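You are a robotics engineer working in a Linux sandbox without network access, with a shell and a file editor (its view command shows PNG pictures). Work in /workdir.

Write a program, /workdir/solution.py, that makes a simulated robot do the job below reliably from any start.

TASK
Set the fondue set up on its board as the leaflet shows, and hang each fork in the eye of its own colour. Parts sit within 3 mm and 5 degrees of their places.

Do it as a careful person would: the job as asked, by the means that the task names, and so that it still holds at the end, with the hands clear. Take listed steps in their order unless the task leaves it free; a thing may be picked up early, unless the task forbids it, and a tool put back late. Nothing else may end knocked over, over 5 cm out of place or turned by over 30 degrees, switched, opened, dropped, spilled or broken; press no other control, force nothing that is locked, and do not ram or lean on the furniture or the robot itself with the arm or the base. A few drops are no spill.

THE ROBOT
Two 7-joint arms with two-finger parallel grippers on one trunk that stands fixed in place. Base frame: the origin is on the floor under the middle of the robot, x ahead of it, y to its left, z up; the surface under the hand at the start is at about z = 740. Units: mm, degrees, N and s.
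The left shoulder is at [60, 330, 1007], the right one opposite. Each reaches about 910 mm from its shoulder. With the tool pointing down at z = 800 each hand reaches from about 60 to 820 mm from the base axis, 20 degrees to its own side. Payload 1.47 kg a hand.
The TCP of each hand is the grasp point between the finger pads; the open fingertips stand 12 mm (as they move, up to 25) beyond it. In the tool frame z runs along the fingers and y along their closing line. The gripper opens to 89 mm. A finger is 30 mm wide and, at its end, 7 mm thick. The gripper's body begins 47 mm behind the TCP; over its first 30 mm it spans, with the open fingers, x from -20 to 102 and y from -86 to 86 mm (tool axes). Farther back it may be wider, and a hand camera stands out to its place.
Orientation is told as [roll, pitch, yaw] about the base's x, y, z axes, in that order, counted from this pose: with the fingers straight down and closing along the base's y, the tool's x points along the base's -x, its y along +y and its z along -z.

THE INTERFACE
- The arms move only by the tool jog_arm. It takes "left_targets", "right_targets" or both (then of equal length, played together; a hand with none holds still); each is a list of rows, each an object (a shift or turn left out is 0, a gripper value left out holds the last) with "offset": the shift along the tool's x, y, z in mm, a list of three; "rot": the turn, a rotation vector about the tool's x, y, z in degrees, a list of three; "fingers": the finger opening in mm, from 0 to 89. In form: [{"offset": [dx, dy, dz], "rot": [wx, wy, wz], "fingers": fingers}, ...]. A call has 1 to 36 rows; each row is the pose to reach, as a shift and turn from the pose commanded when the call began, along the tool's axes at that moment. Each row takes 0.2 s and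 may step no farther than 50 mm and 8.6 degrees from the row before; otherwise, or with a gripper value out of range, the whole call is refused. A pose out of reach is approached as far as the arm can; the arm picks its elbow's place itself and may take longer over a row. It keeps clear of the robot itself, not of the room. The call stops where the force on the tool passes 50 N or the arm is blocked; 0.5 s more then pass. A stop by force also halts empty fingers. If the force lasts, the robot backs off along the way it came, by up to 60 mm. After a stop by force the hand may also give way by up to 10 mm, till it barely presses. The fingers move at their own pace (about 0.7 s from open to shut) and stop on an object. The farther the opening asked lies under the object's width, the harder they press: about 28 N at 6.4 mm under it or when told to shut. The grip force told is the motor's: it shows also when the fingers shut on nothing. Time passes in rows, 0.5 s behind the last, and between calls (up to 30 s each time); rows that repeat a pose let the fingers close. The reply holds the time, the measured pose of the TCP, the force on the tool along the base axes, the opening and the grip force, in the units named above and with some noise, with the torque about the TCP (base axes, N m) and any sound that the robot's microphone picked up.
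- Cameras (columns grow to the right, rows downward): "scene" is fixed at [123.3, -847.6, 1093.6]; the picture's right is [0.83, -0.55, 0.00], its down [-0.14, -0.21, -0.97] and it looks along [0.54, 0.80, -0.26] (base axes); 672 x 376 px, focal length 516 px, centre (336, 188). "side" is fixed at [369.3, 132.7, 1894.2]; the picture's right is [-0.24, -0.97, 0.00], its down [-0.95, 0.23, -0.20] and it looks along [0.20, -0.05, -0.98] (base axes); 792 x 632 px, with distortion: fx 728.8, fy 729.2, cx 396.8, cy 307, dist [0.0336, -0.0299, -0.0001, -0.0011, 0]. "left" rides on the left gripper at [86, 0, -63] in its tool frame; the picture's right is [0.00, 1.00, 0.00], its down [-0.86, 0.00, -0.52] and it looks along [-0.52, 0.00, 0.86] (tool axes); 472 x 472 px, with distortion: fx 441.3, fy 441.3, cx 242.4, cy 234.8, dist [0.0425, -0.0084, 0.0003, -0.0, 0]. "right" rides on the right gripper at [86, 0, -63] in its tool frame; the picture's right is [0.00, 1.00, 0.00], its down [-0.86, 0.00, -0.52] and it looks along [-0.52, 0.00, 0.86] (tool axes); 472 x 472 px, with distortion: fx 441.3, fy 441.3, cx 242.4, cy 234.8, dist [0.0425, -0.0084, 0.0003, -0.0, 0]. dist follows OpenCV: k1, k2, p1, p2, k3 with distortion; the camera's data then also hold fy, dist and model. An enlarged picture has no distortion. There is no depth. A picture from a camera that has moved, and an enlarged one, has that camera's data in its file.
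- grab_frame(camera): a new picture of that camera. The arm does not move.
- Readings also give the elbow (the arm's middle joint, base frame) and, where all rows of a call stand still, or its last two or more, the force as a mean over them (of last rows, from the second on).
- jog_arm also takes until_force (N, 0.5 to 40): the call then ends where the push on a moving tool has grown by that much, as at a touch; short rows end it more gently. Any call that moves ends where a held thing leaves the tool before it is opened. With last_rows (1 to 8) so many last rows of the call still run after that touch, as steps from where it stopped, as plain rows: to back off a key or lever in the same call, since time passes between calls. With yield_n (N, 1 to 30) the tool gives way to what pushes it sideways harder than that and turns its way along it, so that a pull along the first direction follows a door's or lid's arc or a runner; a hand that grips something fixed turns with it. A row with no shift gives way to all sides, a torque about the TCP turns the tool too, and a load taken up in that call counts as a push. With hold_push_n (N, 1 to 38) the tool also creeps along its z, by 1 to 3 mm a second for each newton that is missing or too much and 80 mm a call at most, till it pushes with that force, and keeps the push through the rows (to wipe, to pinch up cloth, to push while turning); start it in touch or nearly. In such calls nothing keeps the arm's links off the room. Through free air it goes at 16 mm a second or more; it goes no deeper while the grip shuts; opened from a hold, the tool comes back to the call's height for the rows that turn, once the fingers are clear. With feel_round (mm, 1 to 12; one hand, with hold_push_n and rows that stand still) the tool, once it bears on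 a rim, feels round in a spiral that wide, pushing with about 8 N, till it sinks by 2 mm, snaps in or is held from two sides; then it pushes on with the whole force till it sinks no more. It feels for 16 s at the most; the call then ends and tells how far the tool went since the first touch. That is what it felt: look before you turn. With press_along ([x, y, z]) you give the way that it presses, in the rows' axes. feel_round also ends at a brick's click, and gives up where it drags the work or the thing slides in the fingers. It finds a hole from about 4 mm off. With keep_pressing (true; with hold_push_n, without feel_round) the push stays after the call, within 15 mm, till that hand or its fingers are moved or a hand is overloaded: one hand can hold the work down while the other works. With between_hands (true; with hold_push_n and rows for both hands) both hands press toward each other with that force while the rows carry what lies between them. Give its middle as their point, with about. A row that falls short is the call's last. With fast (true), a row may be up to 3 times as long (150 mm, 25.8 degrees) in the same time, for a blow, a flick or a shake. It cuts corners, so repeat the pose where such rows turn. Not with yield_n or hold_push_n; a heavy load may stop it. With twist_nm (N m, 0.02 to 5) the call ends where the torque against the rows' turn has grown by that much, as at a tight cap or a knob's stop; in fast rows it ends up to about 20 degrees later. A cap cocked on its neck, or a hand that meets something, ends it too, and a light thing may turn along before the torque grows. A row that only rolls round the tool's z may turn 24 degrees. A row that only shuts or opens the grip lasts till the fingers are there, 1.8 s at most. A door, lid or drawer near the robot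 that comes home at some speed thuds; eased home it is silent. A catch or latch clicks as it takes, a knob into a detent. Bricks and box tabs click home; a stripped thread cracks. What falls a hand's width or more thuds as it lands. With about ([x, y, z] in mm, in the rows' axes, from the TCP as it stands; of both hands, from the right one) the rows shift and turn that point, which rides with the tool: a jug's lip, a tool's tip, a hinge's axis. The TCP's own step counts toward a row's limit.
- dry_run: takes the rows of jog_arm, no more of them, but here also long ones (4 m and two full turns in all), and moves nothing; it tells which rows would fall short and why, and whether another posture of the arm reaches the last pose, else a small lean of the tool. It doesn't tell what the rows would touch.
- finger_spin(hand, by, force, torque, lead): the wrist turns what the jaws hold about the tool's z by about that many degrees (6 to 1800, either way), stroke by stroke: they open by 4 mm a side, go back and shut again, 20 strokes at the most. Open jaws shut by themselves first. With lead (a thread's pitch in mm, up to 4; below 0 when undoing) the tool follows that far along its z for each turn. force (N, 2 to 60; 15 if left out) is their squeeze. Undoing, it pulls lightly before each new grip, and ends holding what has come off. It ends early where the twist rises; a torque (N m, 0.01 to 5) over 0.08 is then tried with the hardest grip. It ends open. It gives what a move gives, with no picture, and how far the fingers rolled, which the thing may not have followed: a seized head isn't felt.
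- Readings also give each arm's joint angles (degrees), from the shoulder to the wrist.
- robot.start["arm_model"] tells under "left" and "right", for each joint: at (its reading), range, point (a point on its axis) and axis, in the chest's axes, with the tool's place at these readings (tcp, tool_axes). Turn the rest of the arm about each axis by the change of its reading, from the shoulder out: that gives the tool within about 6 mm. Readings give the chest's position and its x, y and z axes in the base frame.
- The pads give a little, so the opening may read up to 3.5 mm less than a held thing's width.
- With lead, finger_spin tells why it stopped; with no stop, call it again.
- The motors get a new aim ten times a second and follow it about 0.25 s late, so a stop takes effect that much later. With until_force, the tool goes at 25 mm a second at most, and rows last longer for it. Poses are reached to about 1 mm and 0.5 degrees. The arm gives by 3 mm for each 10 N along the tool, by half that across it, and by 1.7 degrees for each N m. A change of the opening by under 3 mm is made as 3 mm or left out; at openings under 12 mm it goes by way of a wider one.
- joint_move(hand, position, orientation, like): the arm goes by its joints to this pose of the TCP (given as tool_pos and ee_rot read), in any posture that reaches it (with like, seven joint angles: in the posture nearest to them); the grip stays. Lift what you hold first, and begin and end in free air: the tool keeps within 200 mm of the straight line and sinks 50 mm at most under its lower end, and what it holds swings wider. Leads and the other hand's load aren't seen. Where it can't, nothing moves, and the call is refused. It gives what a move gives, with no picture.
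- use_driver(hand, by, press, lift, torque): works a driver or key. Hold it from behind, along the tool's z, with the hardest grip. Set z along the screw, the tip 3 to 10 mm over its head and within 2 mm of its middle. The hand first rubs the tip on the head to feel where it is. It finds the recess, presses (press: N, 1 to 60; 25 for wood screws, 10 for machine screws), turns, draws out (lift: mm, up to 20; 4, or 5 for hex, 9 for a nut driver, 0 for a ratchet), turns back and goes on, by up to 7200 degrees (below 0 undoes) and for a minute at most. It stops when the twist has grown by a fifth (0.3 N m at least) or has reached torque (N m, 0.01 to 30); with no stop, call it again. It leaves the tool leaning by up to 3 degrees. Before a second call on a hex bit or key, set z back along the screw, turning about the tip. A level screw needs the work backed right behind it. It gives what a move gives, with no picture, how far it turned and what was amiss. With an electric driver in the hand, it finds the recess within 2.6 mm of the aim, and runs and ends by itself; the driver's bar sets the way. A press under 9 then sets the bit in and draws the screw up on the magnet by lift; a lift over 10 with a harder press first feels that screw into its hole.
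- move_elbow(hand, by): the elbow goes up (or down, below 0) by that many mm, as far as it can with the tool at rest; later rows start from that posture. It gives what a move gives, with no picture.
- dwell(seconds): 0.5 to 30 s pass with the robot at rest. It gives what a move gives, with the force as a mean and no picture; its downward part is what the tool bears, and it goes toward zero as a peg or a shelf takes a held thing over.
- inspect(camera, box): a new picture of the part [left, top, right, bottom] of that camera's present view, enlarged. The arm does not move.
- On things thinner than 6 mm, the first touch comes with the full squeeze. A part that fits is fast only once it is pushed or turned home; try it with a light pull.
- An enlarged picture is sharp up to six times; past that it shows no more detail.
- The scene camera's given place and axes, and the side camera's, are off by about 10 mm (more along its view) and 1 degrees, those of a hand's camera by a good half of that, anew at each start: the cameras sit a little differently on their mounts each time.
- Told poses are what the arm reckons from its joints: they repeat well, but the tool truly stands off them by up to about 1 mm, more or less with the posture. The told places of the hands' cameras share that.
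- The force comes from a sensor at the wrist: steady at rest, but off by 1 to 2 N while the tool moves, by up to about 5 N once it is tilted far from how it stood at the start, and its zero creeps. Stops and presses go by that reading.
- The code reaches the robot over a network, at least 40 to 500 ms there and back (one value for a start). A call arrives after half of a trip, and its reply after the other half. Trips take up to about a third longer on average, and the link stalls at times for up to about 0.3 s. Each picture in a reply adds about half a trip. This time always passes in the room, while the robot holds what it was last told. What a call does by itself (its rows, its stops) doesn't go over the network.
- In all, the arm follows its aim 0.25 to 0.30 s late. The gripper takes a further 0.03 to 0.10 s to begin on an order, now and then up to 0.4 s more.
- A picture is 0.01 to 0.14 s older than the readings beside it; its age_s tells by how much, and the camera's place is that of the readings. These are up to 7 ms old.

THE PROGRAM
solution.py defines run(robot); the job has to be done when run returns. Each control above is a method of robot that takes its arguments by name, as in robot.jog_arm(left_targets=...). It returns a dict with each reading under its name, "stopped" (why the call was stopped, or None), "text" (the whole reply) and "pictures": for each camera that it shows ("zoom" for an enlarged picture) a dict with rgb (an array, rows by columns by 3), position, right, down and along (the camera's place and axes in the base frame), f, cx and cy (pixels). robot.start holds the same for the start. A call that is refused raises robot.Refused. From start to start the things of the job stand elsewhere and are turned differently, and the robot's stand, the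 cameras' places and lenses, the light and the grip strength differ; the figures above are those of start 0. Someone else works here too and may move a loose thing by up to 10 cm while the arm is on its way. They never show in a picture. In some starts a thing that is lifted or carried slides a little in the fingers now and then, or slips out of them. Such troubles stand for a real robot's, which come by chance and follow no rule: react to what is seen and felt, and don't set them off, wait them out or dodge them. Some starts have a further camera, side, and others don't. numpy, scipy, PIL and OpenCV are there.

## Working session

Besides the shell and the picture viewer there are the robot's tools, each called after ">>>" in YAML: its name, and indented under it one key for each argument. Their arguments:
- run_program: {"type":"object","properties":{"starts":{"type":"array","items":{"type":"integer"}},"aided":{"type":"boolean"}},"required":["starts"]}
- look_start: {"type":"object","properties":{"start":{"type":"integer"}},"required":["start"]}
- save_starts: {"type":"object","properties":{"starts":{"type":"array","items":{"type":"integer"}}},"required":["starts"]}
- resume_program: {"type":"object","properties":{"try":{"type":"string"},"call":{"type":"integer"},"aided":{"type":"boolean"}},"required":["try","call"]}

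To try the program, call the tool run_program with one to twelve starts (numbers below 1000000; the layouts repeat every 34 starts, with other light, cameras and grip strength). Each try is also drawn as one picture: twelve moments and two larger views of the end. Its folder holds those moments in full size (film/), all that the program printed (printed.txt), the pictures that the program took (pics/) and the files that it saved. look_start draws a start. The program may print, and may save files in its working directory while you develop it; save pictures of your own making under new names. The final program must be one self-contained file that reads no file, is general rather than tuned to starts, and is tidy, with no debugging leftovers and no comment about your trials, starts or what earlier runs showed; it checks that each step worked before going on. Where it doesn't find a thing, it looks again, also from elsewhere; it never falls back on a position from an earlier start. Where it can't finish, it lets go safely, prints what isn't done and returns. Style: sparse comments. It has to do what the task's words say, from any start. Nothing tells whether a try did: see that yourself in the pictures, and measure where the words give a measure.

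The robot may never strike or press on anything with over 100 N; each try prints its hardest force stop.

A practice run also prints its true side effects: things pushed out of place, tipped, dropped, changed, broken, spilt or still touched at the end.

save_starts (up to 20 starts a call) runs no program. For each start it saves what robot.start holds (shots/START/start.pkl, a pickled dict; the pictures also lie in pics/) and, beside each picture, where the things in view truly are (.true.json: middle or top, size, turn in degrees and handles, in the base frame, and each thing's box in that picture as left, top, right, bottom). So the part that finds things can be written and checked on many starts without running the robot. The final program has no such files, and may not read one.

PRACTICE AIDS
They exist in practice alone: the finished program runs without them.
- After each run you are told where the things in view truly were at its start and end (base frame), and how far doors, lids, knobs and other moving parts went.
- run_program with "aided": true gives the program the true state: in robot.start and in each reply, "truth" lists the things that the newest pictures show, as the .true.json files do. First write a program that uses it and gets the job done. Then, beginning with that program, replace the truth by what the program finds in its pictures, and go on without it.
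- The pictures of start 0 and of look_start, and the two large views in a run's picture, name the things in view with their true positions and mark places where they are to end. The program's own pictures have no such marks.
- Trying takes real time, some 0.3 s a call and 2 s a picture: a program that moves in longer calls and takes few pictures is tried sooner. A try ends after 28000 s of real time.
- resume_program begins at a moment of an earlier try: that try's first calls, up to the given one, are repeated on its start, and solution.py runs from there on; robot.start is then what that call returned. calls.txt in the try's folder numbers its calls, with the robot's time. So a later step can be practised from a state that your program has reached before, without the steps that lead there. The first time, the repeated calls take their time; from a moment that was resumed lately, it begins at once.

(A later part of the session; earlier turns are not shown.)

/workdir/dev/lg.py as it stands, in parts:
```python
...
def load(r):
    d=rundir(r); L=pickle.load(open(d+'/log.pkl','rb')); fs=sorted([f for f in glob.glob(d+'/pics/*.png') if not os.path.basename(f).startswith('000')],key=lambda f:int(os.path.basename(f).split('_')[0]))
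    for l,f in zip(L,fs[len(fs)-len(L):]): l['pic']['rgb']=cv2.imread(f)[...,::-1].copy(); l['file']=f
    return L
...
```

>>> run_program:
  starts: [753,754,755,756,757,758,759,760]

```text
start 753: the program ran to its end; ended at 895 s after 456 calls; force stops 0; side effects: none; picture: runs/049_start753/film.png
truly, at the start (base frame, mm): fondue board middle [579.0, -56.0, 812.0], turned -92.0 degrees; stove leg middle [614.0, -295.0, 785.0], turned -71.0 degrees; stove leg middle [627.0, -333.0, 785.0], turned -71.0 degrees; stove leg middle [640.0, -371.0, 785.0], turned -71.0 degrees; burner bowl middle [396.0, 28.0, 753.0], turned 110.0 degrees; fuel tin middle [398.0, -79.0, 756.0], turned -44.0 degrees; burner cover middle [377.0, -168.0, 747.0], turned -23.0 degrees; burner snuffer middle [389.0, -548.0, 752.0], turned 157.0 degrees; stove ring middle [377.0, 219.0, 756.0], turned -103.0 degrees; fondue pot middle [554.0, 392.0, 775.0], turned 0.0 degrees; splash guard middle [549.0, 197.0, 753.0], turned -101.0 degrees; red fondue fork middle [405.0, -364.0, 761.0], turned -93.0 degrees; yellow fondue fork middle [410.0, -262.0, 761.0], turned -93.0 degrees; green fondue fork middle [401.0, -432.0, 761.0], turned -93.0 degrees; blue fondue fork middle [407.0, -330.0, 761.0], turned -93.0 degrees; white fondue fork middle [408.0, -296.0, 761.0], turned -93.0 degrees
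truly, at the end (base frame, mm): fondue board middle [579.0, -56.0, 812.0], turned -92.0 degrees; stove leg middle [548.0, -47.0, 800.0], turned -105.0 degrees; stove leg middle [643.0, 4.0, 800.0], turned -41.0 degrees; stove leg middle [552.0, 61.0, 800.0], turned -29.0 degrees; burner bowl middle [581.0, 6.0, 773.0], turned 120.0 degrees; fuel tin middle [581.0, 5.0, 780.0], turned -26.0 degrees; burner cover middle [581.0, 5.0, 793.0], turned -58.0 degrees; burner snuffer middle [581.0, 6.0, 806.0], turned -77.0 degrees; stove ring middle [591.0, 6.0, 834.0], turned -92.0 degrees; fondue pot middle [550.0, 5.0, 865.0], turned -92.0 degrees; splash guard middle [581.0, 5.0, 902.0], turned -58.0 degrees; red fondue fork middle [574.0, -192.0, 862.0], turned 120.0 degrees; yellow fondue fork middle [606.0, -176.0, 862.0], turned 91.0 degrees; green fondue fork middle [607.0, -139.0, 862.0], turned 124.0 degrees; blue fondue fork middle [577.0, -119.0, 862.0], turned 112.0 degrees; white fondue fork middle [545.0, -138.0, 862.0], turned 112.0 degrees
The fondue set is up.

start 754: the program ran to its end; ended at 913 s after 456 calls; force stops 0; side effects: none; picture: runs/049_start754/film.png
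truly, at the start (base frame, mm): fondue board middle [677.0, 96.0, 812.0], turned -91.0 degrees; stove leg middle [742.0, -132.0, 785.0], turned -113.0 degrees; stove leg middle [726.0, -169.0, 785.0], turned -113.0 degrees; stove leg middle [710.0, -205.0, 785.0], turned -113.0 degrees; burner bowl middle [523.0, 19.0, 753.0], turned 76.0 degrees; fuel tin middle [507.0, 105.0, 756.0], turned -151.0 degrees; burner cover middle [410.0, -15.0, 747.0], turned 71.0 degrees; burner snuffer middle [776.0, -358.0, 752.0], turned -4.0 degrees; stove ring middle [484.0, 340.0, 756.0], turned -87.0 degrees; fondue pot middle [494.0, 562.0, 775.0], turned 171.0 degrees; splash guard middle [722.0, 380.0, 753.0], turned -86.0 degrees; red fondue fork middle [549.0, -231.0, 761.0], turned -85.0 degrees; yellow fondue fork middle [540.0, -130.0, 761.0], turned -85.0 degrees; green fondue fork middle [554.0, -299.0, 761.0], turned -85.0 degrees; blue fondue fork middle [546.0, -197.0, 761.0], turned -85.0 degrees; white fondue fork middle [543.0, -163.0, 761.0], turned -85.0 degrees
truly, at the end (base frame, mm): fondue board middle [677.0, 96.0, 812.0], turned -91.0 degrees; stove leg middle [740.0, 158.0, 800.0], turned -154.0 degrees; stove leg middle [646.0, 106.0, 800.0], turned -120.0 degrees; stove leg middle [648.0, 213.0, 800.0], turned -82.0 degrees; burner bowl middle [679.0, 158.0, 773.0], turned 35.0 degrees; fuel tin middle [678.0, 158.0, 780.0], turned -136.0 degrees; burner cover middle [678.0, 158.0, 793.0], turned 101.0 degrees; burner snuffer middle [679.0, 158.0, 806.0], turned 36.0 degrees; stove ring middle [688.0, 158.0, 834.0], turned -91.0 degrees; fondue pot middle [648.0, 158.0, 865.0], turned -90.0 degrees; splash guard middle [678.0, 159.0, 902.0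], turned -106.0 degrees; red fondue fork middle [676.0, -40.0, 862.0], turned 74.0 degrees; yellow fondue fork middle [706.0, -23.0, 862.0], turned 92.0 degrees; green fondue fork middle [707.0, 13.0, 862.0], turned 49.0 degrees; blue fondue fork middle [677.0, 33.0, 862.0], turned 49.0 degrees; white fondue fork middle [644.0, 15.0, 862.0], turned 47.0 degrees
The fondue set is up.

start 755: the program ran to its end; ended at 843 s after 468 calls; force stops 0; side effects: none; picture: runs/049_start755/film.png
truly, at the start (base frame, mm): fondue board middle [657.0, -5.0, 812.0], turned -89.0 degrees; stove leg middle [704.0, -238.0, 785.0], turned -67.0 degrees; stove leg middle [720.0, -275.0, 785.0], turned -67.0 degrees; stove leg middle [736.0, -312.0, 785.0], turned -67.0 degrees; burner bowl middle [441.0, 37.0, 753.0], turned 0.0 degrees; fuel tin middle [455.0, -165.0, 756.0], turned -128.0 degrees; burner cover middle [433.0, -63.0, 747.0], turned -149.0 degrees; burner snuffer middle [894.0, -239.0, 752.0], turned -16.0 degrees; stove ring middle [508.0, 256.0, 756.0], turned -97.0 degrees; fondue pot middle [751.0, 465.0, 775.0], turned -43.0 degrees; splash guard middle [698.0, 251.0, 753.0], turned -89.0 degrees; red fondue fork middle [553.0, -361.0, 761.0], turned -91.0 degrees; yellow fondue fork middle [555.0, -259.0, 761.0], turned -91.0 degrees; green fondue fork middle [551.0, -429.0, 761.0], turned -91.0 degrees; blue fondue fork middle [554.0, -327.0, 761.0], turned -91.0 degrees; white fondue fork middle [555.0, -293.0, 761.0], turned -91.0 degrees
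truly, at the end (base frame, mm): fondue board middle [657.0, -5.0, 812.0], turned -89.0 degrees; stove leg middle [624.0, 111.0, 800.0], turned -37.0 degrees; stove leg middle [626.0, 3.0, 800.0], turned -71.0 degrees; stove leg middle [718.0, 59.0, 800.0], turned -68.0 degrees; burner bowl middle [656.0, 57.0, 773.0], turned 13.0 degrees; fuel tin middle [656.0, 56.0, 780.0], turned -101.0 degrees; burner cover middle [656.0, 57.0, 793.0], turned -128.0 degrees; burner snuffer middle [656.0, 58.0, 806.0], turned 11.0 degrees; stove ring middle [666.0, 58.0, 834.0], turned -89.0 degrees; fondue pot middle [625.0, 56.0, 864.0], turned -88.0 degrees; splash guard middle [655.0, 56.0, 901.0], turned -106.0 degrees; red fondue fork middle [660.0, -140.0, 862.0], turned 108.0 degrees; yellow fondue fork middle [691.0, -122.0, 862.0], turned 124.0 degrees; green fondue fork middle [690.0, -86.0, 862.0], turned 96.0 degrees; blue fondue fork middle [659.0, -69.0, 862.0], turned 113.0 degrees; white fondue fork middle [628.0, -88.0, 862.0], turned 99.0 degrees
The fondue set is up.

start 756: the program ran to its end; ended at 799 s after 450 calls; force stops 0; side effects: none; picture: runs/049_start756/film.png
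truly, at the start (base frame, mm): fondue board middle [610.0, -100.0, 812.0], turned -90.0 degrees; stove leg middle [677.0, -316.0, 785.0], turned -88.0 degrees; stove leg middle [679.0, -356.0, 785.0], turned -88.0 degrees; stove leg middle [681.0, -396.0, 785.0], turned -88.0 degrees; burner bowl middle [434.0, -168.0, 753.0], turned -147.0 degrees; fuel tin middle [414.0, -256.0, 756.0], turned 55.0 degrees; burner cover middle [406.0, -53.0, 747.0], turned 62.0 degrees; burner snuffer middle [705.0, -504.0, 752.0], turned 46.0 degrees; stove ring middle [454.0, 153.0, 756.0], turned -108.0 degrees; fondue pot middle [678.0, 395.0, 775.0], turned 93.0 degrees; splash guard middle [640.0, 168.0, 753.0], turned -99.0 degrees; red fondue fork middle [518.0, -477.0, 761.0], turned -94.0 degrees; yellow fondue fork middle [525.0, -375.0, 761.0], turned -94.0 degrees; green fondue fork middle [513.0, -545.0, 761.0], turned -94.0 degrees; blue fondue fork middle [520.0, -443.0, 761.0], turned -94.0 degrees; white fondue fork middle [522.0, -409.0, 761.0], turned -94.0 degrees
truly, at the end (base frame, mm): fondue board middle [610.0, -100.0, 812.0], turned -90.0 degrees; stove leg middle [579.0, -91.0, 800.0], turned -94.0 degrees; stove leg middle [672.0, -38.0, 800.0], turned -60.0 degrees; stove leg middle [579.0, 16.0, 800.0], turned -48.0 degrees; burner bowl middle [610.0, -38.0, 773.0], turned -158.0 degrees; fuel tin middle [610.0, -39.0, 780.0], turned 80.0 degrees; burner cover middle [610.0, -38.0, 793.0], turned 76.0 degrees; burner snuffer middle [610.0, -37.0, 806.0], turned 149.0 degrees; stove ring middle [620.0, -38.0, 834.0], turned -90.0 degrees; fondue pot middle [579.0, -39.0, 864.0], turned -89.0 degrees; splash guard middle [610.0, -38.0, 901.0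], turned -117.0 degrees; red fondue fork middle [610.0, -236.0, 862.0], turned 85.0 degrees; yellow fondue fork middle [641.0, -218.0, 862.0], turned 86.0 degrees; green fondue fork middle [641.0, -182.0, 862.0], turned 89.0 degrees; blue fondue fork middle [611.0, -164.0, 862.0], turned 92.0 degrees; white fondue fork middle [579.0, -182.0, 862.0], turned 91.0 degrees
The fondue set is up.

start 757: the program ran to its end; ended at 505 s after 264 calls; force stops 0; side effects: none; picture: runs/049_start757/film.png
truly, at the start (base frame, mm): fondue board middle [646.0, -11.0, 812.0], turned -92.0 degrees; stove leg middle [738.0, -238.0, 785.0], turned -92.0 degrees; stove leg middle [736.0, -278.0, 785.0], turned -92.0 degrees; stove leg middle [735.0, -318.0, 785.0], turned -92.0 degrees; burner bowl middle [497.0, 100.0, 753.0], turned 159.0 degrees; fuel tin middle [512.0, -105.0, 756.0], turned -98.0 degrees; burner cover middle [427.0, -103.0, 747.0], turned 157.0 degrees; burner snuffer middle [607.0, -467.0, 752.0], turned 34.0 degrees; stove ring middle [510.0, 244.0, 756.0], turned -79.0 degrees; fondue pot middle [706.0, 444.0, 775.0], turned 101.0 degrees; splash guard middle [733.0, 261.0, 753.0], turned -83.0 degrees; red fondue fork middle [499.0, -324.0, 761.0], turned -80.0 degrees; yellow fondue fork middle [481.0, -223.0, 761.0], turned -80.0 degrees; green fondue fork middle [511.0, -391.0, 761.0], turned -80.0 degrees; blue fondue fork middle [493.0, -290.0, 761.0], turned -80.0 degrees; white fondue fork middle [487.0, -257.0, 761.0], turned -80.0 degrees
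truly, at the end (base frame, mm): fondue board middle [646.0, -11.0, 812.0], turned -92.0 degrees; stove leg middle [787.0, -87.0, 746.0], turned -126.0 degrees; stove leg middle [736.0, -278.0, 785.0], turned -92.0 degrees; stove leg middle [710.0, 48.0, 800.0], turned -93.0 degrees; burner bowl middle [648.0, 51.0, 773.0], turned 161.0 degrees; fuel tin middle [649.0, 50.0, 780.0], turned -87.0 degrees; burner cover middle [648.0, 51.0, 793.0], turned -180.0 degrees; burner snuffer middle [649.0, 51.0, 806.0], turned 81.0 degrees; stove ring middle [510.0, 244.0, 756.0], turned -79.0 degrees; fondue pot middle [706.0, 444.0, 775.0], turned 101.0 degrees; splash guard middle [733.0, 261.0, 753.0], turned -83.0 degrees; red fondue fork middle [499.0, -324.0, 761.0], turned -80.0 degrees; yellow fondue fork middle [481.0, -223.0, 761.0], turned -80.0 degrees; green fondue fork middle [511.0, -391.0, 761.0], turned -80.0 degrees; blue fondue fork middle [493.0, -290.0, 761.0], turned -80.0 degrees; white fondue fork middle [487.0, -257.0, 761.0], turned -80.0 degrees
The leg 2 is not in place: no hand can take it to its place
Not done: leg 2, leg 3, stove ring, pot, splash guard, green fork, yellow fork, blue fork, red fork, white fork, purple fork

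start 758: the program ran to its end; ended at 1058 s after 530 calls; force stops 0; side effects: none; picture: runs/049_start758/film.png
truly, at the start (base frame, mm): fondue board middle [646.0, -56.0, 812.0], turned -86.0 degrees; stove leg middle [744.0, -264.0, 785.0], turned -100.0 degrees; stove leg middle [737.0, -303.0, 785.0], turned -100.0 degrees; stove leg middle [730.0, -342.0, 785.0], turned -100.0 degrees; burner bowl middle [466.0, 13.0, 753.0], turned -169.0 degrees; fuel tin middle [441.0, -193.0, 756.0], turned -3.0 degrees; burner cover middle [471.0, -105.0, 747.0], turned 101.0 degrees; burner snuffer middle [702.0, -457.0, 752.0], turned -148.0 degrees; stove ring middle [500.0, 214.0, 756.0], turned -81.0 degrees; fondue pot middle [592.0, 414.0, 775.0], turned -70.0 degrees; splash guard middle [735.0, 211.0, 753.0], turned -105.0 degrees; red fondue fork middle [511.0, -372.0, 761.0], turned -105.0 degrees; yellow fondue fork middle [538.0, -274.0, 761.0], turned -105.0 degrees; green fondue fork middle [493.0, -438.0, 761.0], turned -105.0 degrees; blue fondue fork middle [520.0, -339.0, 761.0], turned -105.0 degrees; white fondue fork middle [529.0, -306.0, 761.0], turned -105.0 degrees
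truly, at the end (base frame, mm): fondue board middle [646.0, -56.0, 812.0], turned -86.0 degrees; stove leg middle [614.0, -50.0, 800.0], turned -139.0 degrees; stove leg middle [703.0, 11.0, 800.0], turned -134.0 degrees; stove leg middle [606.0, 57.0, 800.0], turned -64.0 degrees; burner bowl middle [642.0, 6.0, 773.0], turned -160.0 degrees; fuel tin middle [643.0, 6.0, 780.0], turned 22.0 degrees; burner cover middle [641.0, 6.0, 793.0], turned 58.0 degrees; burner snuffer middle [642.0, 7.0, 806.0], turned -167.0 degrees; stove ring middle [651.0, 7.0, 834.0], turned -86.0 degrees; fondue pot middle [611.0, 3.0, 864.0], turned -85.0 degrees; splash guard middle [642.0, 7.0, 901.0], turned -125.0 degrees; red fondue fork middle [655.0, -191.0, 862.0], turned 88.0 degrees; yellow fondue fork middle [686.0, -171.0, 862.0], turned 119.0 degrees; green fondue fork middle [683.0, -136.0, 862.0], turned 122.0 degrees; blue fondue fork middle [651.0, -119.0, 862.0], turned 125.0 degrees; white fondue fork middle [620.0, -140.0, 862.0], turned 124.0 degrees
The fondue set is up.

start 759: the program ran to its end; ended at 885 s after 481 calls; force stops 0; side effects: none; picture: runs/049_start759/film.png
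truly, at the start (base frame, mm): fondue board middle [628.0, -60.0, 812.0], turned -89.0 degrees; stove leg middle [722.0, -296.0, 785.0], turned -101.0 degrees; stove leg middle [715.0, -336.0, 785.0], turned -101.0 degrees; stove leg middle [707.0, -375.0, 785.0], turned -101.0 degrees; burner bowl middle [458.0, -14.0, 753.0], turned -163.0 degrees; fuel tin middle [490.0, -103.0, 756.0], turned 72.0 degrees; burner cover middle [394.0, -172.0, 747.0], turned 74.0 degrees; burner snuffer middle [684.0, -521.0, 752.0], turned -49.0 degrees; stove ring middle [440.0, 201.0, 756.0], turned -95.0 degrees; fondue pot middle [675.0, 440.0, 775.0], turned -96.0 degrees; splash guard middle [648.0, 203.0, 753.0], turned 98.0 degrees; red fondue fork middle [467.0, -376.0, 761.0], turned -105.0 degrees; yellow fondue fork middle [494.0, -278.0, 761.0], turned -105.0 degrees; green fondue fork middle [450.0, -442.0, 761.0], turned -105.0 degrees; blue fondue fork middle [476.0, -344.0, 761.0], turned -105.0 degrees; white fondue fork middle [485.0, -311.0, 761.0], turned -105.0 degrees
truly, at the end (base frame, mm): fondue board middle [628.0, -60.0, 812.0], turned -89.0 degrees; stove leg middle [594.0, 56.0, 800.0], turned -68.0 degrees; stove leg middle [596.0, -51.0, 800.0], turned -102.0 degrees; stove leg middle [688.0, 4.0, 800.0], turned -68.0 degrees; burner bowl middle [626.0, 2.0, 773.0], turned -152.0 degrees; fuel tin middle [627.0, 2.0, 780.0], turned 86.0 degrees; burner cover middle [627.0, 2.0, 793.0], turned 100.0 degrees; burner snuffer middle [626.0, 2.0, 806.0], turned 29.0 degrees; stove ring middle [636.0, 3.0, 834.0], turned -89.0 degrees; fondue pot middle [595.0, 2.0, 865.0], turned -88.0 degrees; splash guard middle [627.0, 2.0, 902.0], turned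 80.0 degrees; red fondue fork middle [631.0, -196.0, 862.0], turned 103.0 degrees; yellow fondue fork middle [661.0, -177.0, 862.0], turned 120.0 degrees; green fondue fork middle [661.0, -141.0, 862.0], turned 123.0 degrees; blue fondue fork middle [628.0, -124.0, 862.0], turned 95.0 degrees; white fondue fork middle [598.0, -142.0, 862.0], turned 109.0 degrees
The fondue set is up.

start 760: the program ran to its end; ended at 818 s after 467 calls; force stops 0; side effects: none; picture: runs/049_start760/film.png
truly, at the start (base frame, mm): fondue board middle [660.0, 50.0, 812.0], turned -90.0 degrees; stove leg middle [703.0, -191.0, 785.0], turned -88.0 degrees; stove leg middle [704.0, -231.0, 785.0], turned -88.0 degrees; stove leg middle [705.0, -271.0, 785.0], turned -88.0 degrees; burner bowl middle [494.0, 113.0, 753.0], turned 41.0 degrees; fuel tin middle [482.0, 14.0, 756.0], turned -123.0 degrees; burner cover middle [513.0, -89.0, 747.0], turned -169.0 degrees; burner snuffer middle [866.0, -232.0, 752.0], turned 147.0 degrees; stove ring middle [492.0, 298.0, 756.0], turned -77.0 degrees; fondue pot middle [561.0, 507.0, 775.0], turned 123.0 degrees; splash guard middle [669.0, 314.0, 753.0], turned -90.0 degrees; red fondue fork middle [479.0, -296.0, 761.0], turned -92.0 degrees; yellow fondue fork middle [483.0, -194.0, 761.0], turned -92.0 degrees; green fondue fork middle [477.0, -364.0, 761.0], turned -92.0 degrees; blue fondue fork middle [481.0, -262.0, 761.0], turned -92.0 degrees; white fondue fork middle [482.0, -228.0, 761.0], turned -92.0 degrees
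truly, at the end (base frame, mm): fondue board middle [660.0, 50.0, 812.0], turned -90.0 degrees; stove leg middle [629.0, 166.0, 800.0], turned -89.0 degrees; stove leg middle [722.0, 113.0, 800.0], turned -63.0 degrees; stove leg middle [629.0, 58.0, 800.0], turned -89.0 degrees; burner bowl middle [659.0, 112.0, 773.0], turned 48.0 degrees; fuel tin middle [660.0, 112.0, 780.0], turned -106.0 degrees; burner cover middle [661.0, 112.0, 793.0], turned 154.0 degrees; burner snuffer middle [661.0, 112.0, 806.0], turned 176.0 degrees; stove ring middle [670.0, 112.0, 834.0], turned -90.0 degrees; fondue pot middle [629.0, 112.0, 864.0], turned -89.0 degrees; splash guard middle [661.0, 112.0, 901.0], turned -108.0 degrees; red fondue fork middle [661.0, -87.0, 862.0], turned 112.0 degrees; yellow fondue fork middle [692.0, -68.0, 862.0], turned 128.0 degrees; green fondue fork middle [692.0, -32.0, 862.0], turned 100.0 degrees; blue fondue fork middle [660.0, -14.0, 862.0], turned 103.0 degrees; white fondue fork middle [630.0, -32.0, 862.0], turned 133.0 degrees
The fondue set is up.
```

```bash
cd /workdir && tail -75 runs/049_start757/calls.txt | cut -c1-110; cat dev/span.py
```

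```text
183 364.7 s jog_arm
184 365.9 s jog_arm
185 367.9 s jog_arm
186 368.2 s grab_frame
187 370.9 s joint_move
188 373.0 s joint_move
189 374.7 s jog_arm
190 376.3 s jog_arm
191 376.6 s grab_frame
192 378.2 s joint_move
193 379.9 s jog_arm
194 380.2 s grab_frame
195 384.1 s joint_move
196 385.8 s joint_move
197 387.2 s jog_arm
198 388.6 s jog_arm
199 388.9 s grab_frame
200 390.5 s jog_arm
201 390.8 s grab_frame
202 392.5 s jog_arm
203 395.9 s jog_arm
204 397.1 s jog_arm
205 401.6 s jog_arm
206 403.4 s dwell
207 404.6 s jog_arm
208 407.3 s jog_arm
209 409.6 s joint_move
210 411.5 s joint_move
211 413.2 s joint_move
212 414.8 s joint_move
213 416.0 s jog_arm
214 417.6 s jog_arm
215 417.9 s grab_frame
216 420.8 s joint_move
217 422.6 s joint_move
218 424.2 s jog_arm
219 424.5 s grab_frame
220 426.0 s joint_move
221 427.6 s jog_arm
222 427.9 s grab_frame
223 435.0 s jog_arm
224 437.4 s joint_move
225 439.0 s jog_arm
226 439.3 s grab_frame
227 443.7 s joint_move
228 446.1 s jog_arm
229 446.4 s grab_frame
230 448.0 s joint_move
231 449.6 s jog_arm
232 449.9 s grab_frame
233 456.7 s jog_arm
234 459.1 s joint_move
235 460.7 s jog_arm
236 461.0 s grab_frame
237 464.6 s joint_move
238 466.2 s jog_arm
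239 466.5 s grab_frame
240 468.0 s joint_move
241 469.7 s jog_arm
242 470.0 s grab_frame
243 476.8 s jog_arm
244 479.2 s joint_move
245 480.8 s jog_arm
246 481.1 s grab_frame
247 484.7 s joint_move
248 486.3 s jog_arm
249 486.6 s grab_frame
250 488.1 s joint_move
251 489.7 s jog_arm
252 490.0 s grab_frame
253 496.9 s jog_arm
254 499.6 s joint_move
255 501.3 s jog_arm
256 501.5 s grab_frame
257 504.9 s joint_move
# pictures of a run between two times -> dev/m.png
import sys,glob
from PIL import Image, ImageDraw
r,t0,t1=sys.argv[1],float(sys.argv[2]),float(sys.argv[3])
S=int(sys.argv[4]) if len(sys.argv)>4 else 230
L=[l.split() for l in open(r+'/calls.txt')]
P=[p for p in sorted(glob.glob(r+'/pics/*.png'),key=lambda p:int(p.split('/')[-1].split('_')[0])) if not p.split('/')[-1].startswith('000')]
G=[i for i,l in enumerate(L) if l[3] in('grab_frame','inspect')]
G=G[-len(P):]
sel=[(P[j],L[g][0]+': '+L[g][1]+' s') for j,g in enumerate(G) if t0<=float(L[g][1])<=t1]
C=1400//S
M=Image.new('RGB',(C*S,S*((len(sel)+C-1)//C)))
for i,(p,t) in enumerate(sel):
    im=Image.open(p).convert('RGB').resize((S,S),Image.LANCZOS); ImageDraw.Draw(im).text((4,4),t+' '+p.split('/')[-1],fill='yellow'); M.paste(im,(S*(i%C),S*(i//C)))
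M.save('/workdir/dev/m.png'); print(len(sel))
```

View /workdir/runs/049_start757/film.png

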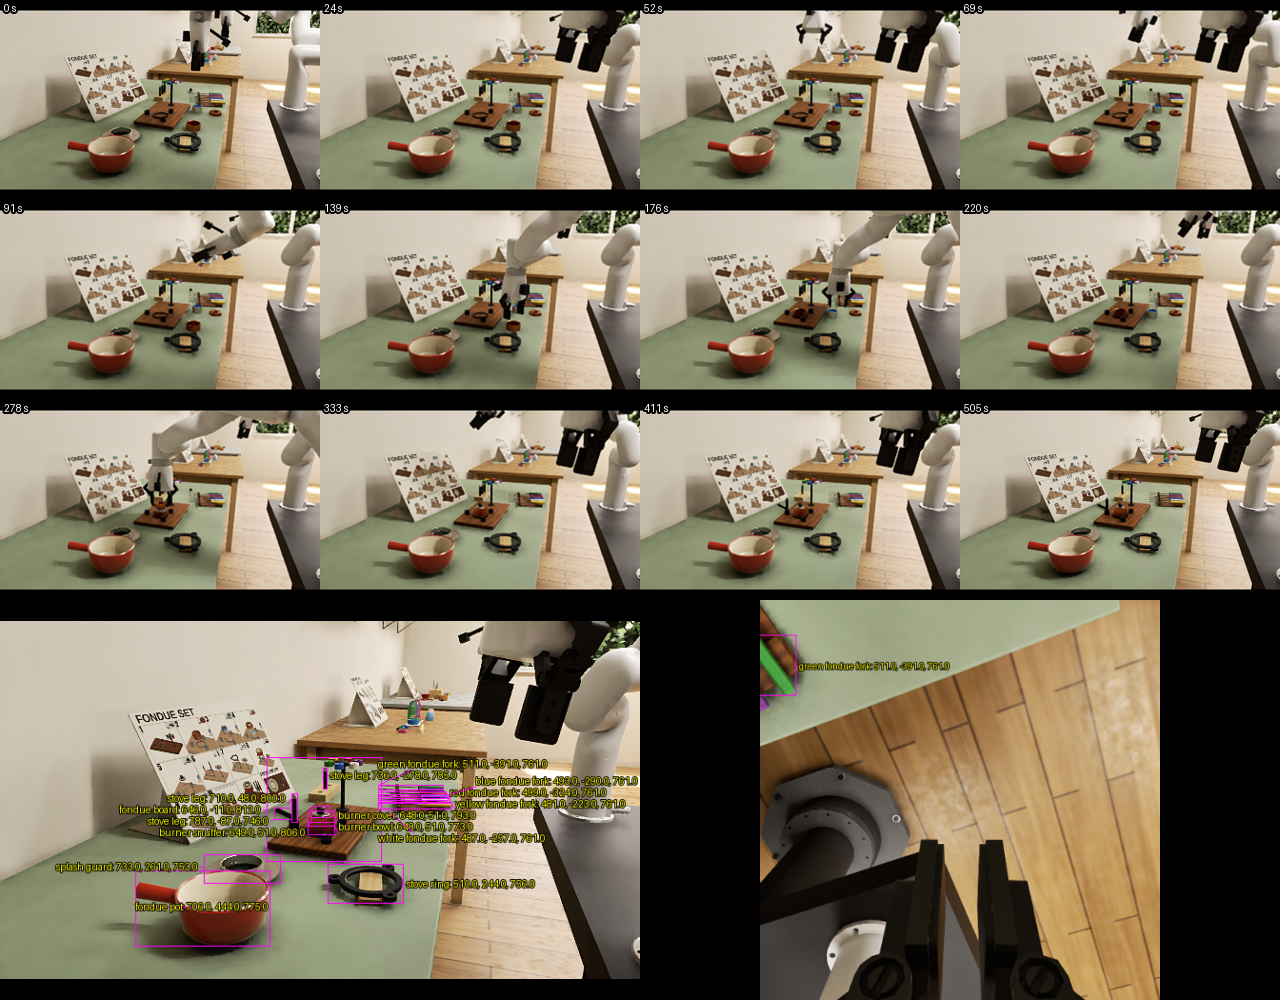

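```bash
cd /workdir && python dev/span.py runs/049_start757 385 452 350
```

```text
8
```

View /workdir/dev/m.png

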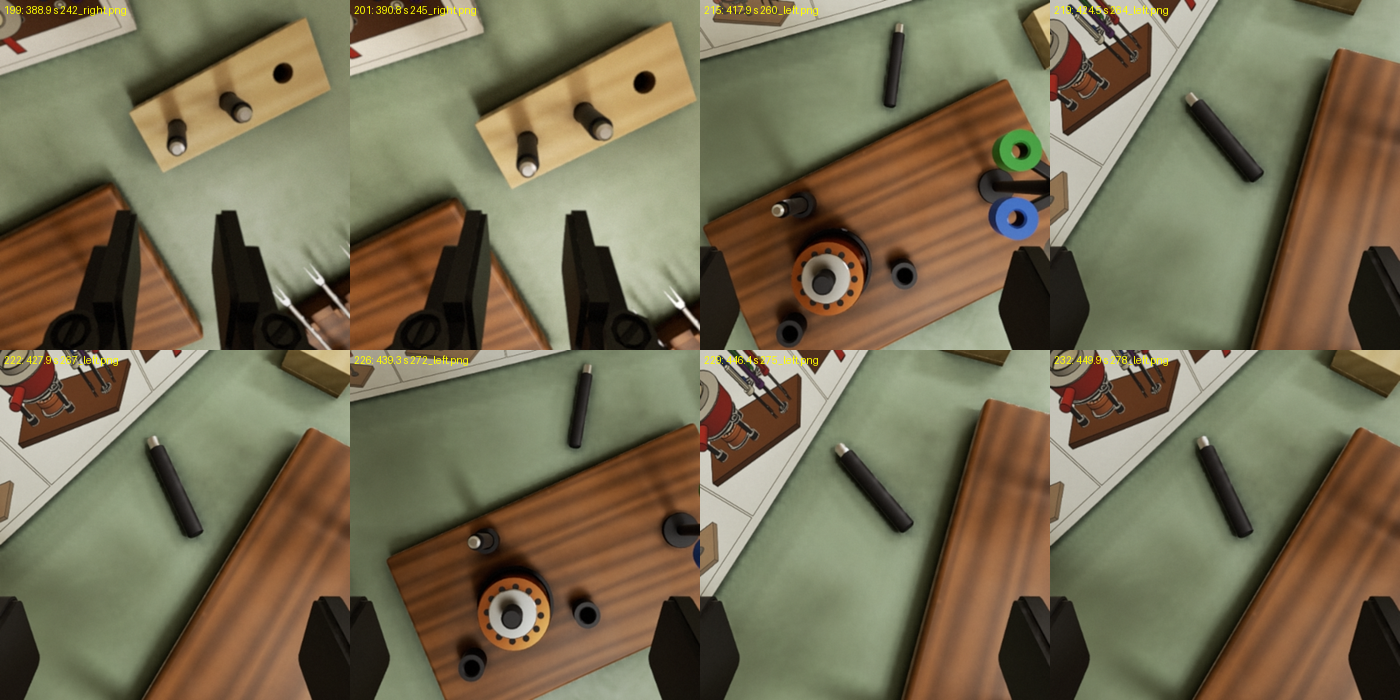

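```bash
cd /workdir && cat dev/xbase.py; grep -l "plan_stopover" dev/*.py; ls shots | head -80 | tr '\n' ' '; nproc
```

```text
import numpy as np, cv2, pickle
from scipy.spatial.transform import Rotation as Rot
R0=np.diag([-1.,1,-1])
def ori(az,tilt):
    return Rot.from_euler('ZY',[az,-tilt],degrees=True).as_matrix()@np.diag([1.,-1,-1])
LOG=[]
class H:
    last=None
    def __init__(s,robot,n):
        s.r=robot; s.n=n; H.last=robot.start
        s.az=-180. if n=='left' else 180.; s.tilt=0.
    @property
    def p(s): return np.array(H.last[s.n+'_tool_pos'])
    @property
    def R(s): return Rot.from_euler('xyz',H.last[s.n+'_ee_rot'],degrees=True).as_matrix()@R0
    def plan(s,p,az,tilt,step=40,fingers=None):
        p0=s.p; n=int(max(np.linalg.norm(p-p0)/step,(abs(az-s.az)+abs(tilt-s.tilt))/7.5))+1
        return [(p0+(p-p0)*k/n,ori(s.az+(az-s.az)*k/n,s.tilt+(tilt-s.tilt)*k/n)) for k in range(1,n+1)]
    def rows(s,P,fingers=None):
        p0,R=s.p,s.R
        rows=[dict(offset=(R.T@(q-p0)).tolist(),rot=Rot.from_matrix(R.T@Q).as_rotvec(degrees=True).tolist()) for q,Q in P]
        if fingers is not None:
            for r in rows: r['fingers']=fingers
        return rows
    def go(s,p,az=None,tilt=None,step=40,fingers=None,**kw):
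        p=np.array(p,float); az=s.az if az is None else az; tilt=s.tilt if tilt is None else tilt
        P=s.plan(p,az,tilt,step)
        if not kw: P=P+[P[-1]]*3
        for i in range(0,len(P),20):
            H.last=s.r.jog_arm(**{s.n+'_targets':s.rows(P[i:i+20],fingers)},**kw)
            if H.last['stopped']: print('STOP',H.last['stopped']); break
        s.az,s.tilt=az,tilt
        e=np.linalg.norm(s.p-p); a=np.degrees(Rot.from_matrix(s.R.T@ori(az,tilt)).magnitude())
        if e>1.5 or a>1: print('off',s.n,p,az,tilt,round(e,1),round(a,1),H.last[s.n+'_joint angles'])
        return H.last
    def grip(s,w):
        H.last=s.r.jog_arm(**{s.n+'_targets':[dict(fingers=w)]}); return H.last
    def camto(s,target,dist,az,tilt,**kw):
        R=ori(az,tilt); c=np.array(target,float)-R@np.array([-.517,0,.856])*dist
        return s.go(c-R@np.array([86,0,-63.]),az,tilt,**kw)
    def pic(s,tag,box=None):
        r=s.r.grab_frame(camera=s.n) if box is None else s.r.inspect(camera=s.n,box=box)
        p=r['pictures'][s.n if box is None else 'zoom']
        LOG.append(dict(tag=tag,hand=s.n,pic=p,read={k:v for k,v in H.last.items() if k not in('pictures','truth','text')},truth=r.get('truth')))
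        return p
def dump(): pickle.dump(LOG,open('log.pkl','wb'))
def truth(robot):
    T={}
    for t in robot.start['truth']: T.setdefault(t['name'],[]).append(t)
    return T
dev/final_v10.py
dev/final_v11.py
dev/final_v9.py
dev/solution_025.py
dev/t10.py
dev/t11.py
dev/t7.py
dev/t8.py
0 1 10 11 12 13 14 15 16 17 18 19 2 20 21 22 23 24 25 26 27 28 29 3 30 31 32 33 4 5 6 7 8 9 2
```

>>> save_starts:
  starts: [757]

```text
shots/757: start.pkl, pics/000_scene.true.json, pics/000_right.true.json, pics/000_left.true.json, pics/000_side.true.json
```

```bash
cd /workdir && cat dev/t8.py; echo ----; cat dev/t11.py; echo ----; cat dev/t6.py | head -60; tail -20 dev/t8a.txt
```

```text
# can a lying leg be taken, over a grid of places?
from t7 import *
def setup(i,upto):
    J=make(i)
    for t in J.things:
        if t.name==upto: return J,t
        t.pose=None; t.sits=t.place
def can(J,t):
    if J.plan_direct(t): return 'D'
    try: p=J.plan_stopover(t)
    except Setback: return '-'
    return 'E' if p.choice[0].opening==89 else 'c'
if __name__=='__main__':
  for i in eval(sys.argv[1]):
    J,t=setup(i,'leg 2'); t.looks=LEG_LYING; out=[]; t0=time.time(); lie=shift(z=6)@LYING@shift(z=-40)
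    print(i,'leaflet',J.leaflet[:2,3],'board',J.board[:2,3])
    for gap in (7,10,14):
        row=''
        for y in (-160,-80,0,80,160): t.pose=J.leaflet@shift(-gap,y)@turn('z',90)@lie; row+=can(J,t)
        print('  leaflet gap',gap,row,flush=True)
    for gap in (6.5,10):
        row=''
        for at,yaw in [((x,85+gap),0) for x in(-200,-100,0)]+[((x,-85-gap),0) for x in(-200,-100,0)]+[((55+gap,0),90),((-255-gap,0),90)]: t.pose=J.board@shift(*at)@turn('z',yaw)@lie; row+=can(J,t)
        print('  board gap',gap,row,'%.0fs'%(time.time()-t0),flush=True)
----
# can a fork that leans on the tree be taken?
from t8 import *
rng=np.random.default_rng(int(sys.argv[2]))
for i in eval(sys.argv[1]):
  out=[]; t0=time.time()
  for _ in range(4):
    J=make(i); n=rng.integers(6); name=[t.name for t in J.things if t.kind.hangs][n]; J,t=setup(i,name); k=t.kind
    while True:
        psi=30+60*rng.integers(6); lean=rng.uniform(9,42); r=rng.uniform(27,40)
        c=J.board@turn('z',psi)@shift(r,0,140)@turn('z',rng.uniform(-15,15))@turn('y',-lean)
        for floor in (20,0):
            s=(140-floor)/np.cos(np.radians(lean)); P=c@shift(z=150-s); tip=(inverse(J.board)@P@shift(z=-150))[:3,3]
            on=abs(tip[1])<85 and tip[0]<55
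            if on==(floor==20): break
        else: continue
        if s<183 and tip[0]>-85: break
    t.pose=k.unrolled(P); t.looks=k.shape
    p=J.plan_direct(t); res='D'
    if not p:
        try: p=J.plan_stopover(t); res='S%.0f'%(abs(yaw_of(inverse(k.unrolled(P))@t.pose)))
        except Setback: res='NONE'
    out.append('n%d dir%4.0f l%2.0f %s%s'%(n,wrap(psi+yaw_of(J.board)),lean,res,'/m%.0f'%p.margin if p else ''))
  print(i,' | '.join(out),'%.0fs'%(time.time()-t0),flush=True)
----
import sys,time; sys.path[:0]=['.','dev']
from solution import *
from kin1 import layout
import pickle
for i in eval(sys.argv[1]):
    S=pickle.load(open(f'shots/{i}/start.pkl','rb')); D=layout(i); tr=[t for v in D.values() for t in v]
    L,R=Hand(None,S,'left'),Hand(None,S,'right'); s=Sim(tr); out=[]; t0=time.time()
    for n in ORDER:
        if n not in s.P: continue
        p=s.plan((L,R),n)
        out.append(n[:4]+(':NONE' if p is None else ':%s%.0f/%.0f'%(p.hand.name[0],180-lean_of(p.choice[0]),p.margin))); s.P[n]=s.seat(n); s.done.add(n)
    u=s.eye('red')[:2,3]-R.shoulder[:2]
    for c in sorted(EYES,key=lambda c:-s.eye(c)[:2,3]@u):
        if c not in s.P: continue
        p,q=s.planfork((L,R),c); out.append(c[0]+(':NONE' if p is None else ':%s%.0f'%(p.hand.name[0],p.margin)+(',NONE' if q is None else ',%d/%.0f'%(q.choice,q.margin)))); s.P[c]=s.eye(c); s.done.add(c)
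    print(i,' '.join(out),'%.0fs'%(time.time()-t0),flush=True)
24 leaflet [796.  30.] board [ 592. -105.]
  leaflet gap 7 EEEEE
  leaflet gap 10 E-EEE
  leaflet gap 14 E-EEE
  board gap 6.5 E--EEE-- 22s
  board gap 10 EE-EEE-- 30s
3 leaflet [835. -68.] board [ 660. -150.]
  leaflet gap 7 E-E-E
  leaflet gap 10 E-E-E
  leaflet gap 14 E-E-E
  board gap 6.5 ---EEE-E 27s
  board gap 10 ---EEE-E 36s
```

```bash
cd /workdir && cat dev/t7.py; cat dev/kin1.py | head -30; python - <<'E'
import json,glob
seen=set()
for f in glob.glob('shots/757/pics/*.true.json'):
    d=json.load(open(f)); d=d if isinstance(d,list) else d.get('things',d)
    for t in d:
        k=(t['name'],tuple(t['centre']))
        if k not in seen: seen.add(k); print(t['name'],t['centre'],t['yaw'])
E
```

```text
from vt import *
from kin1 import layout
from w1 import tname
import pickle
class Rb: pass
def make(i):
    r=Rb(); r.start=pickle.load(open(f'/workdir/shots/{i}/start.pkl','rb')); J=Job(r); D=layout(i); J.board=tpose(D['fondue board'][0]); J.things=fondue_set(J.board); J.surveyed=True
    # leaflet from the fixed cameras
    vs=[]
    for c in ('side','scene'):
        if c in r.start['pictures']:
            h=FH('x'); h.gap=89; p=r.start['pictures'][c]; R=np.transpose([p[k] for k in('right','down','along')]); h.pose=frame(p['position'],Rotation.from_matrix(R).as_matrix())@inverse(CAMERA)
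            v=View(p,h); v.maps[h.mount.tobytes()]=np.full((400,400),1e4,np.float32); u=v.project(apply(J.board,[(x,y,0) for x in range(-350,200,20) for y in(-130,-150,-170,-200)])); m=np.median(sample(v.rgb,u),0); h.balance=np.float32(np.array([.86,1,.72])*m[1]/m); vs.append(v)
    J.find_leaflet(vs[:1])
    F={c:tpose(D[c+' fondue fork'][0]) for c in EYES if c+' fondue fork' in D}; F['purple']=between(F['red'],F['green'],[.5])[0]
    legs=[tpose(t) for t in D['stove leg']]
    J.surveyed=False
    J.brink=BR.get(i,282)
    for t in J.things:
        t.looks=t.kind.rests[0][1]
        t.pose=F[t.name.split()[0]] if 'fork' in t.name else legs.pop() if 'leg' in t.name else tpose(D[tname(t.name)][0])
        if 'ring' in t.name: t.holder=[prism(t.pose,TABLE+12,half=(58,19))]
        else: J.note(t,t.pose,t.looks,[])
    J.surveyed=True
    return J
BR={}
if __name__=='__main__':
  for i in eval(sys.argv[1]):
    J=make(i); out=[]; t0=time.time()
    for t in J.things:
        k=t.kind; n=t.name.split()[0 if k.hangs else -1][:3]
        p=J.plan_direct(t)
        if p is None:
            try:
                p=J.plan_stopover(t); t.pose=p.choice[2]; n+='(STOP %s%.0f)'%(p.hand.name[0],p.margin); p=J.plan_direct(t)
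            except Setback: n+='(NOSTOP)'
        if lies(t.pose):
            q=p and J.plan_stand(p.hand,t,p.choice[0])
            out.append(n+(':NONE' if p is None else ':%s%.0f,%.0f'%(p.hand.name[0],p.margin,q.margin)))
        else:
            out.append(n+(':NONE' if p is None else ':%s%.0f/%.0f'%(p.hand.name[0],180-lean_of(p.choice[0].pose),p.margin)))
        t.pose=None; t.sits=t.place
    print(i,' '.join(out),'%.0fs'%(time.time()-t0),flush=True)
import pickle,numpy as np,sys,json,glob
from scipy.spatial.transform import Rotation as Rot
np.set_printoptions(precision=0,suppress=True,linewidth=170)
def ori(az,tilt): return Rot.from_euler('ZY',[az,-tilt],degrees=True).as_matrix()@np.diag([1.,-1,-1])
class Kin:
    def __init__(s,m):
        s.q0=np.radians(m['at']); s.pt=np.array(m['point'])+[0,0,1007]; s.ax=np.array(m['axis']); s.ax/=np.linalg.norm(s.ax,axis=1)[:,None]
        s.tcp=np.array(m['tcp'])+[0,0,1007]; s.R=np.array(m['tool_axes']).T; s.lim=np.radians(m['range'])
        s.K=[np.cross(np.eye(3),a) for a in s.ax]
    def fk(s,q):
        n=len(q); R=np.tile(np.eye(3),(n,1,1)); t=np.zeros((n,3)); A=[];P=[]
        for i in range(7):
            A.append(R@s.ax[i]); P.append(R@s.pt[i]+t); d=(q[:,i]-s.q0[i])[:,None,None]
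            R=R@(np.eye(3)+np.sin(d)*s.K[i]+(1-np.cos(d))*(s.K[i]@s.K[i])); t=P[-1]-R@s.pt[i]
        p=R@s.tcp+t; A=np.stack(A,1);P=np.stack(P,1)
        return p,R@s.R,np.concatenate([np.cross(A,p[:,None]-P)/1000,A],2).transpose(0,2,1),P
    def ik(s,q,p,R,n=40):
        for it in range(n):
            pp,RR,J,P=s.fk(q); e=np.c_[(p-pp)/1000,Rot.from_matrix(R@RR.transpose(0,2,1)).as_rotvec()]
            d=(J.transpose(0,2,1)@np.linalg.solve(J@J.transpose(0,2,1)+1e-5*np.eye(6),e[...,None]))[...,0]
            q=np.clip(q+d/np.maximum(1,abs(d).max(1,keepdims=True)/.4),s.lim[:,0],s.lim[:,1])
        return q,np.linalg.norm(e,axis=1)<1e-3
def layout(i):
    T={}
    for f in glob.glob(f'/workdir/shots/{i}/pics/*.true.json'):
        for t in json.load(open(f))['things']: T[(t['name'],tuple(t['centre']))]=t
    D={}
    for t in T.values(): D.setdefault(t['name'],[]).append(t)
    return D
def seg(P,a,b):
fondue board [646.0, -11.0, 812.0] -92.0
stove leg [738.0, -238.0, 785.0] -92.0
stove leg [736.0, -278.0, 785.0] -92.0
stove leg [735.0, -318.0, 785.0] -92.0
burner bowl [497.0, 100.0, 753.0] 159.0
fuel tin [512.0, -105.0, 756.0] -98.0
burner cover [427.0, -103.0, 747.0] 157.0
burner snuffer [607.0, -467.0, 752.0] 34.0
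stove ring [510.0, 244.0, 756.0] -79.0
fondue pot [706.0, 444.0, 775.0] 101.0
splash guard [733.0, 261.0, 753.0] -83.0
red fondue fork [499.0, -324.0, 761.0] -80.0
yellow fondue fork [481.0, -223.0, 761.0] -80.0
green fondue fork [511.0, -391.0, 761.0] -80.0
blue fondue fork [493.0, -290.0, 761.0] -80.0
white fondue fork [487.0, -257.0, 761.0] -80.0
```

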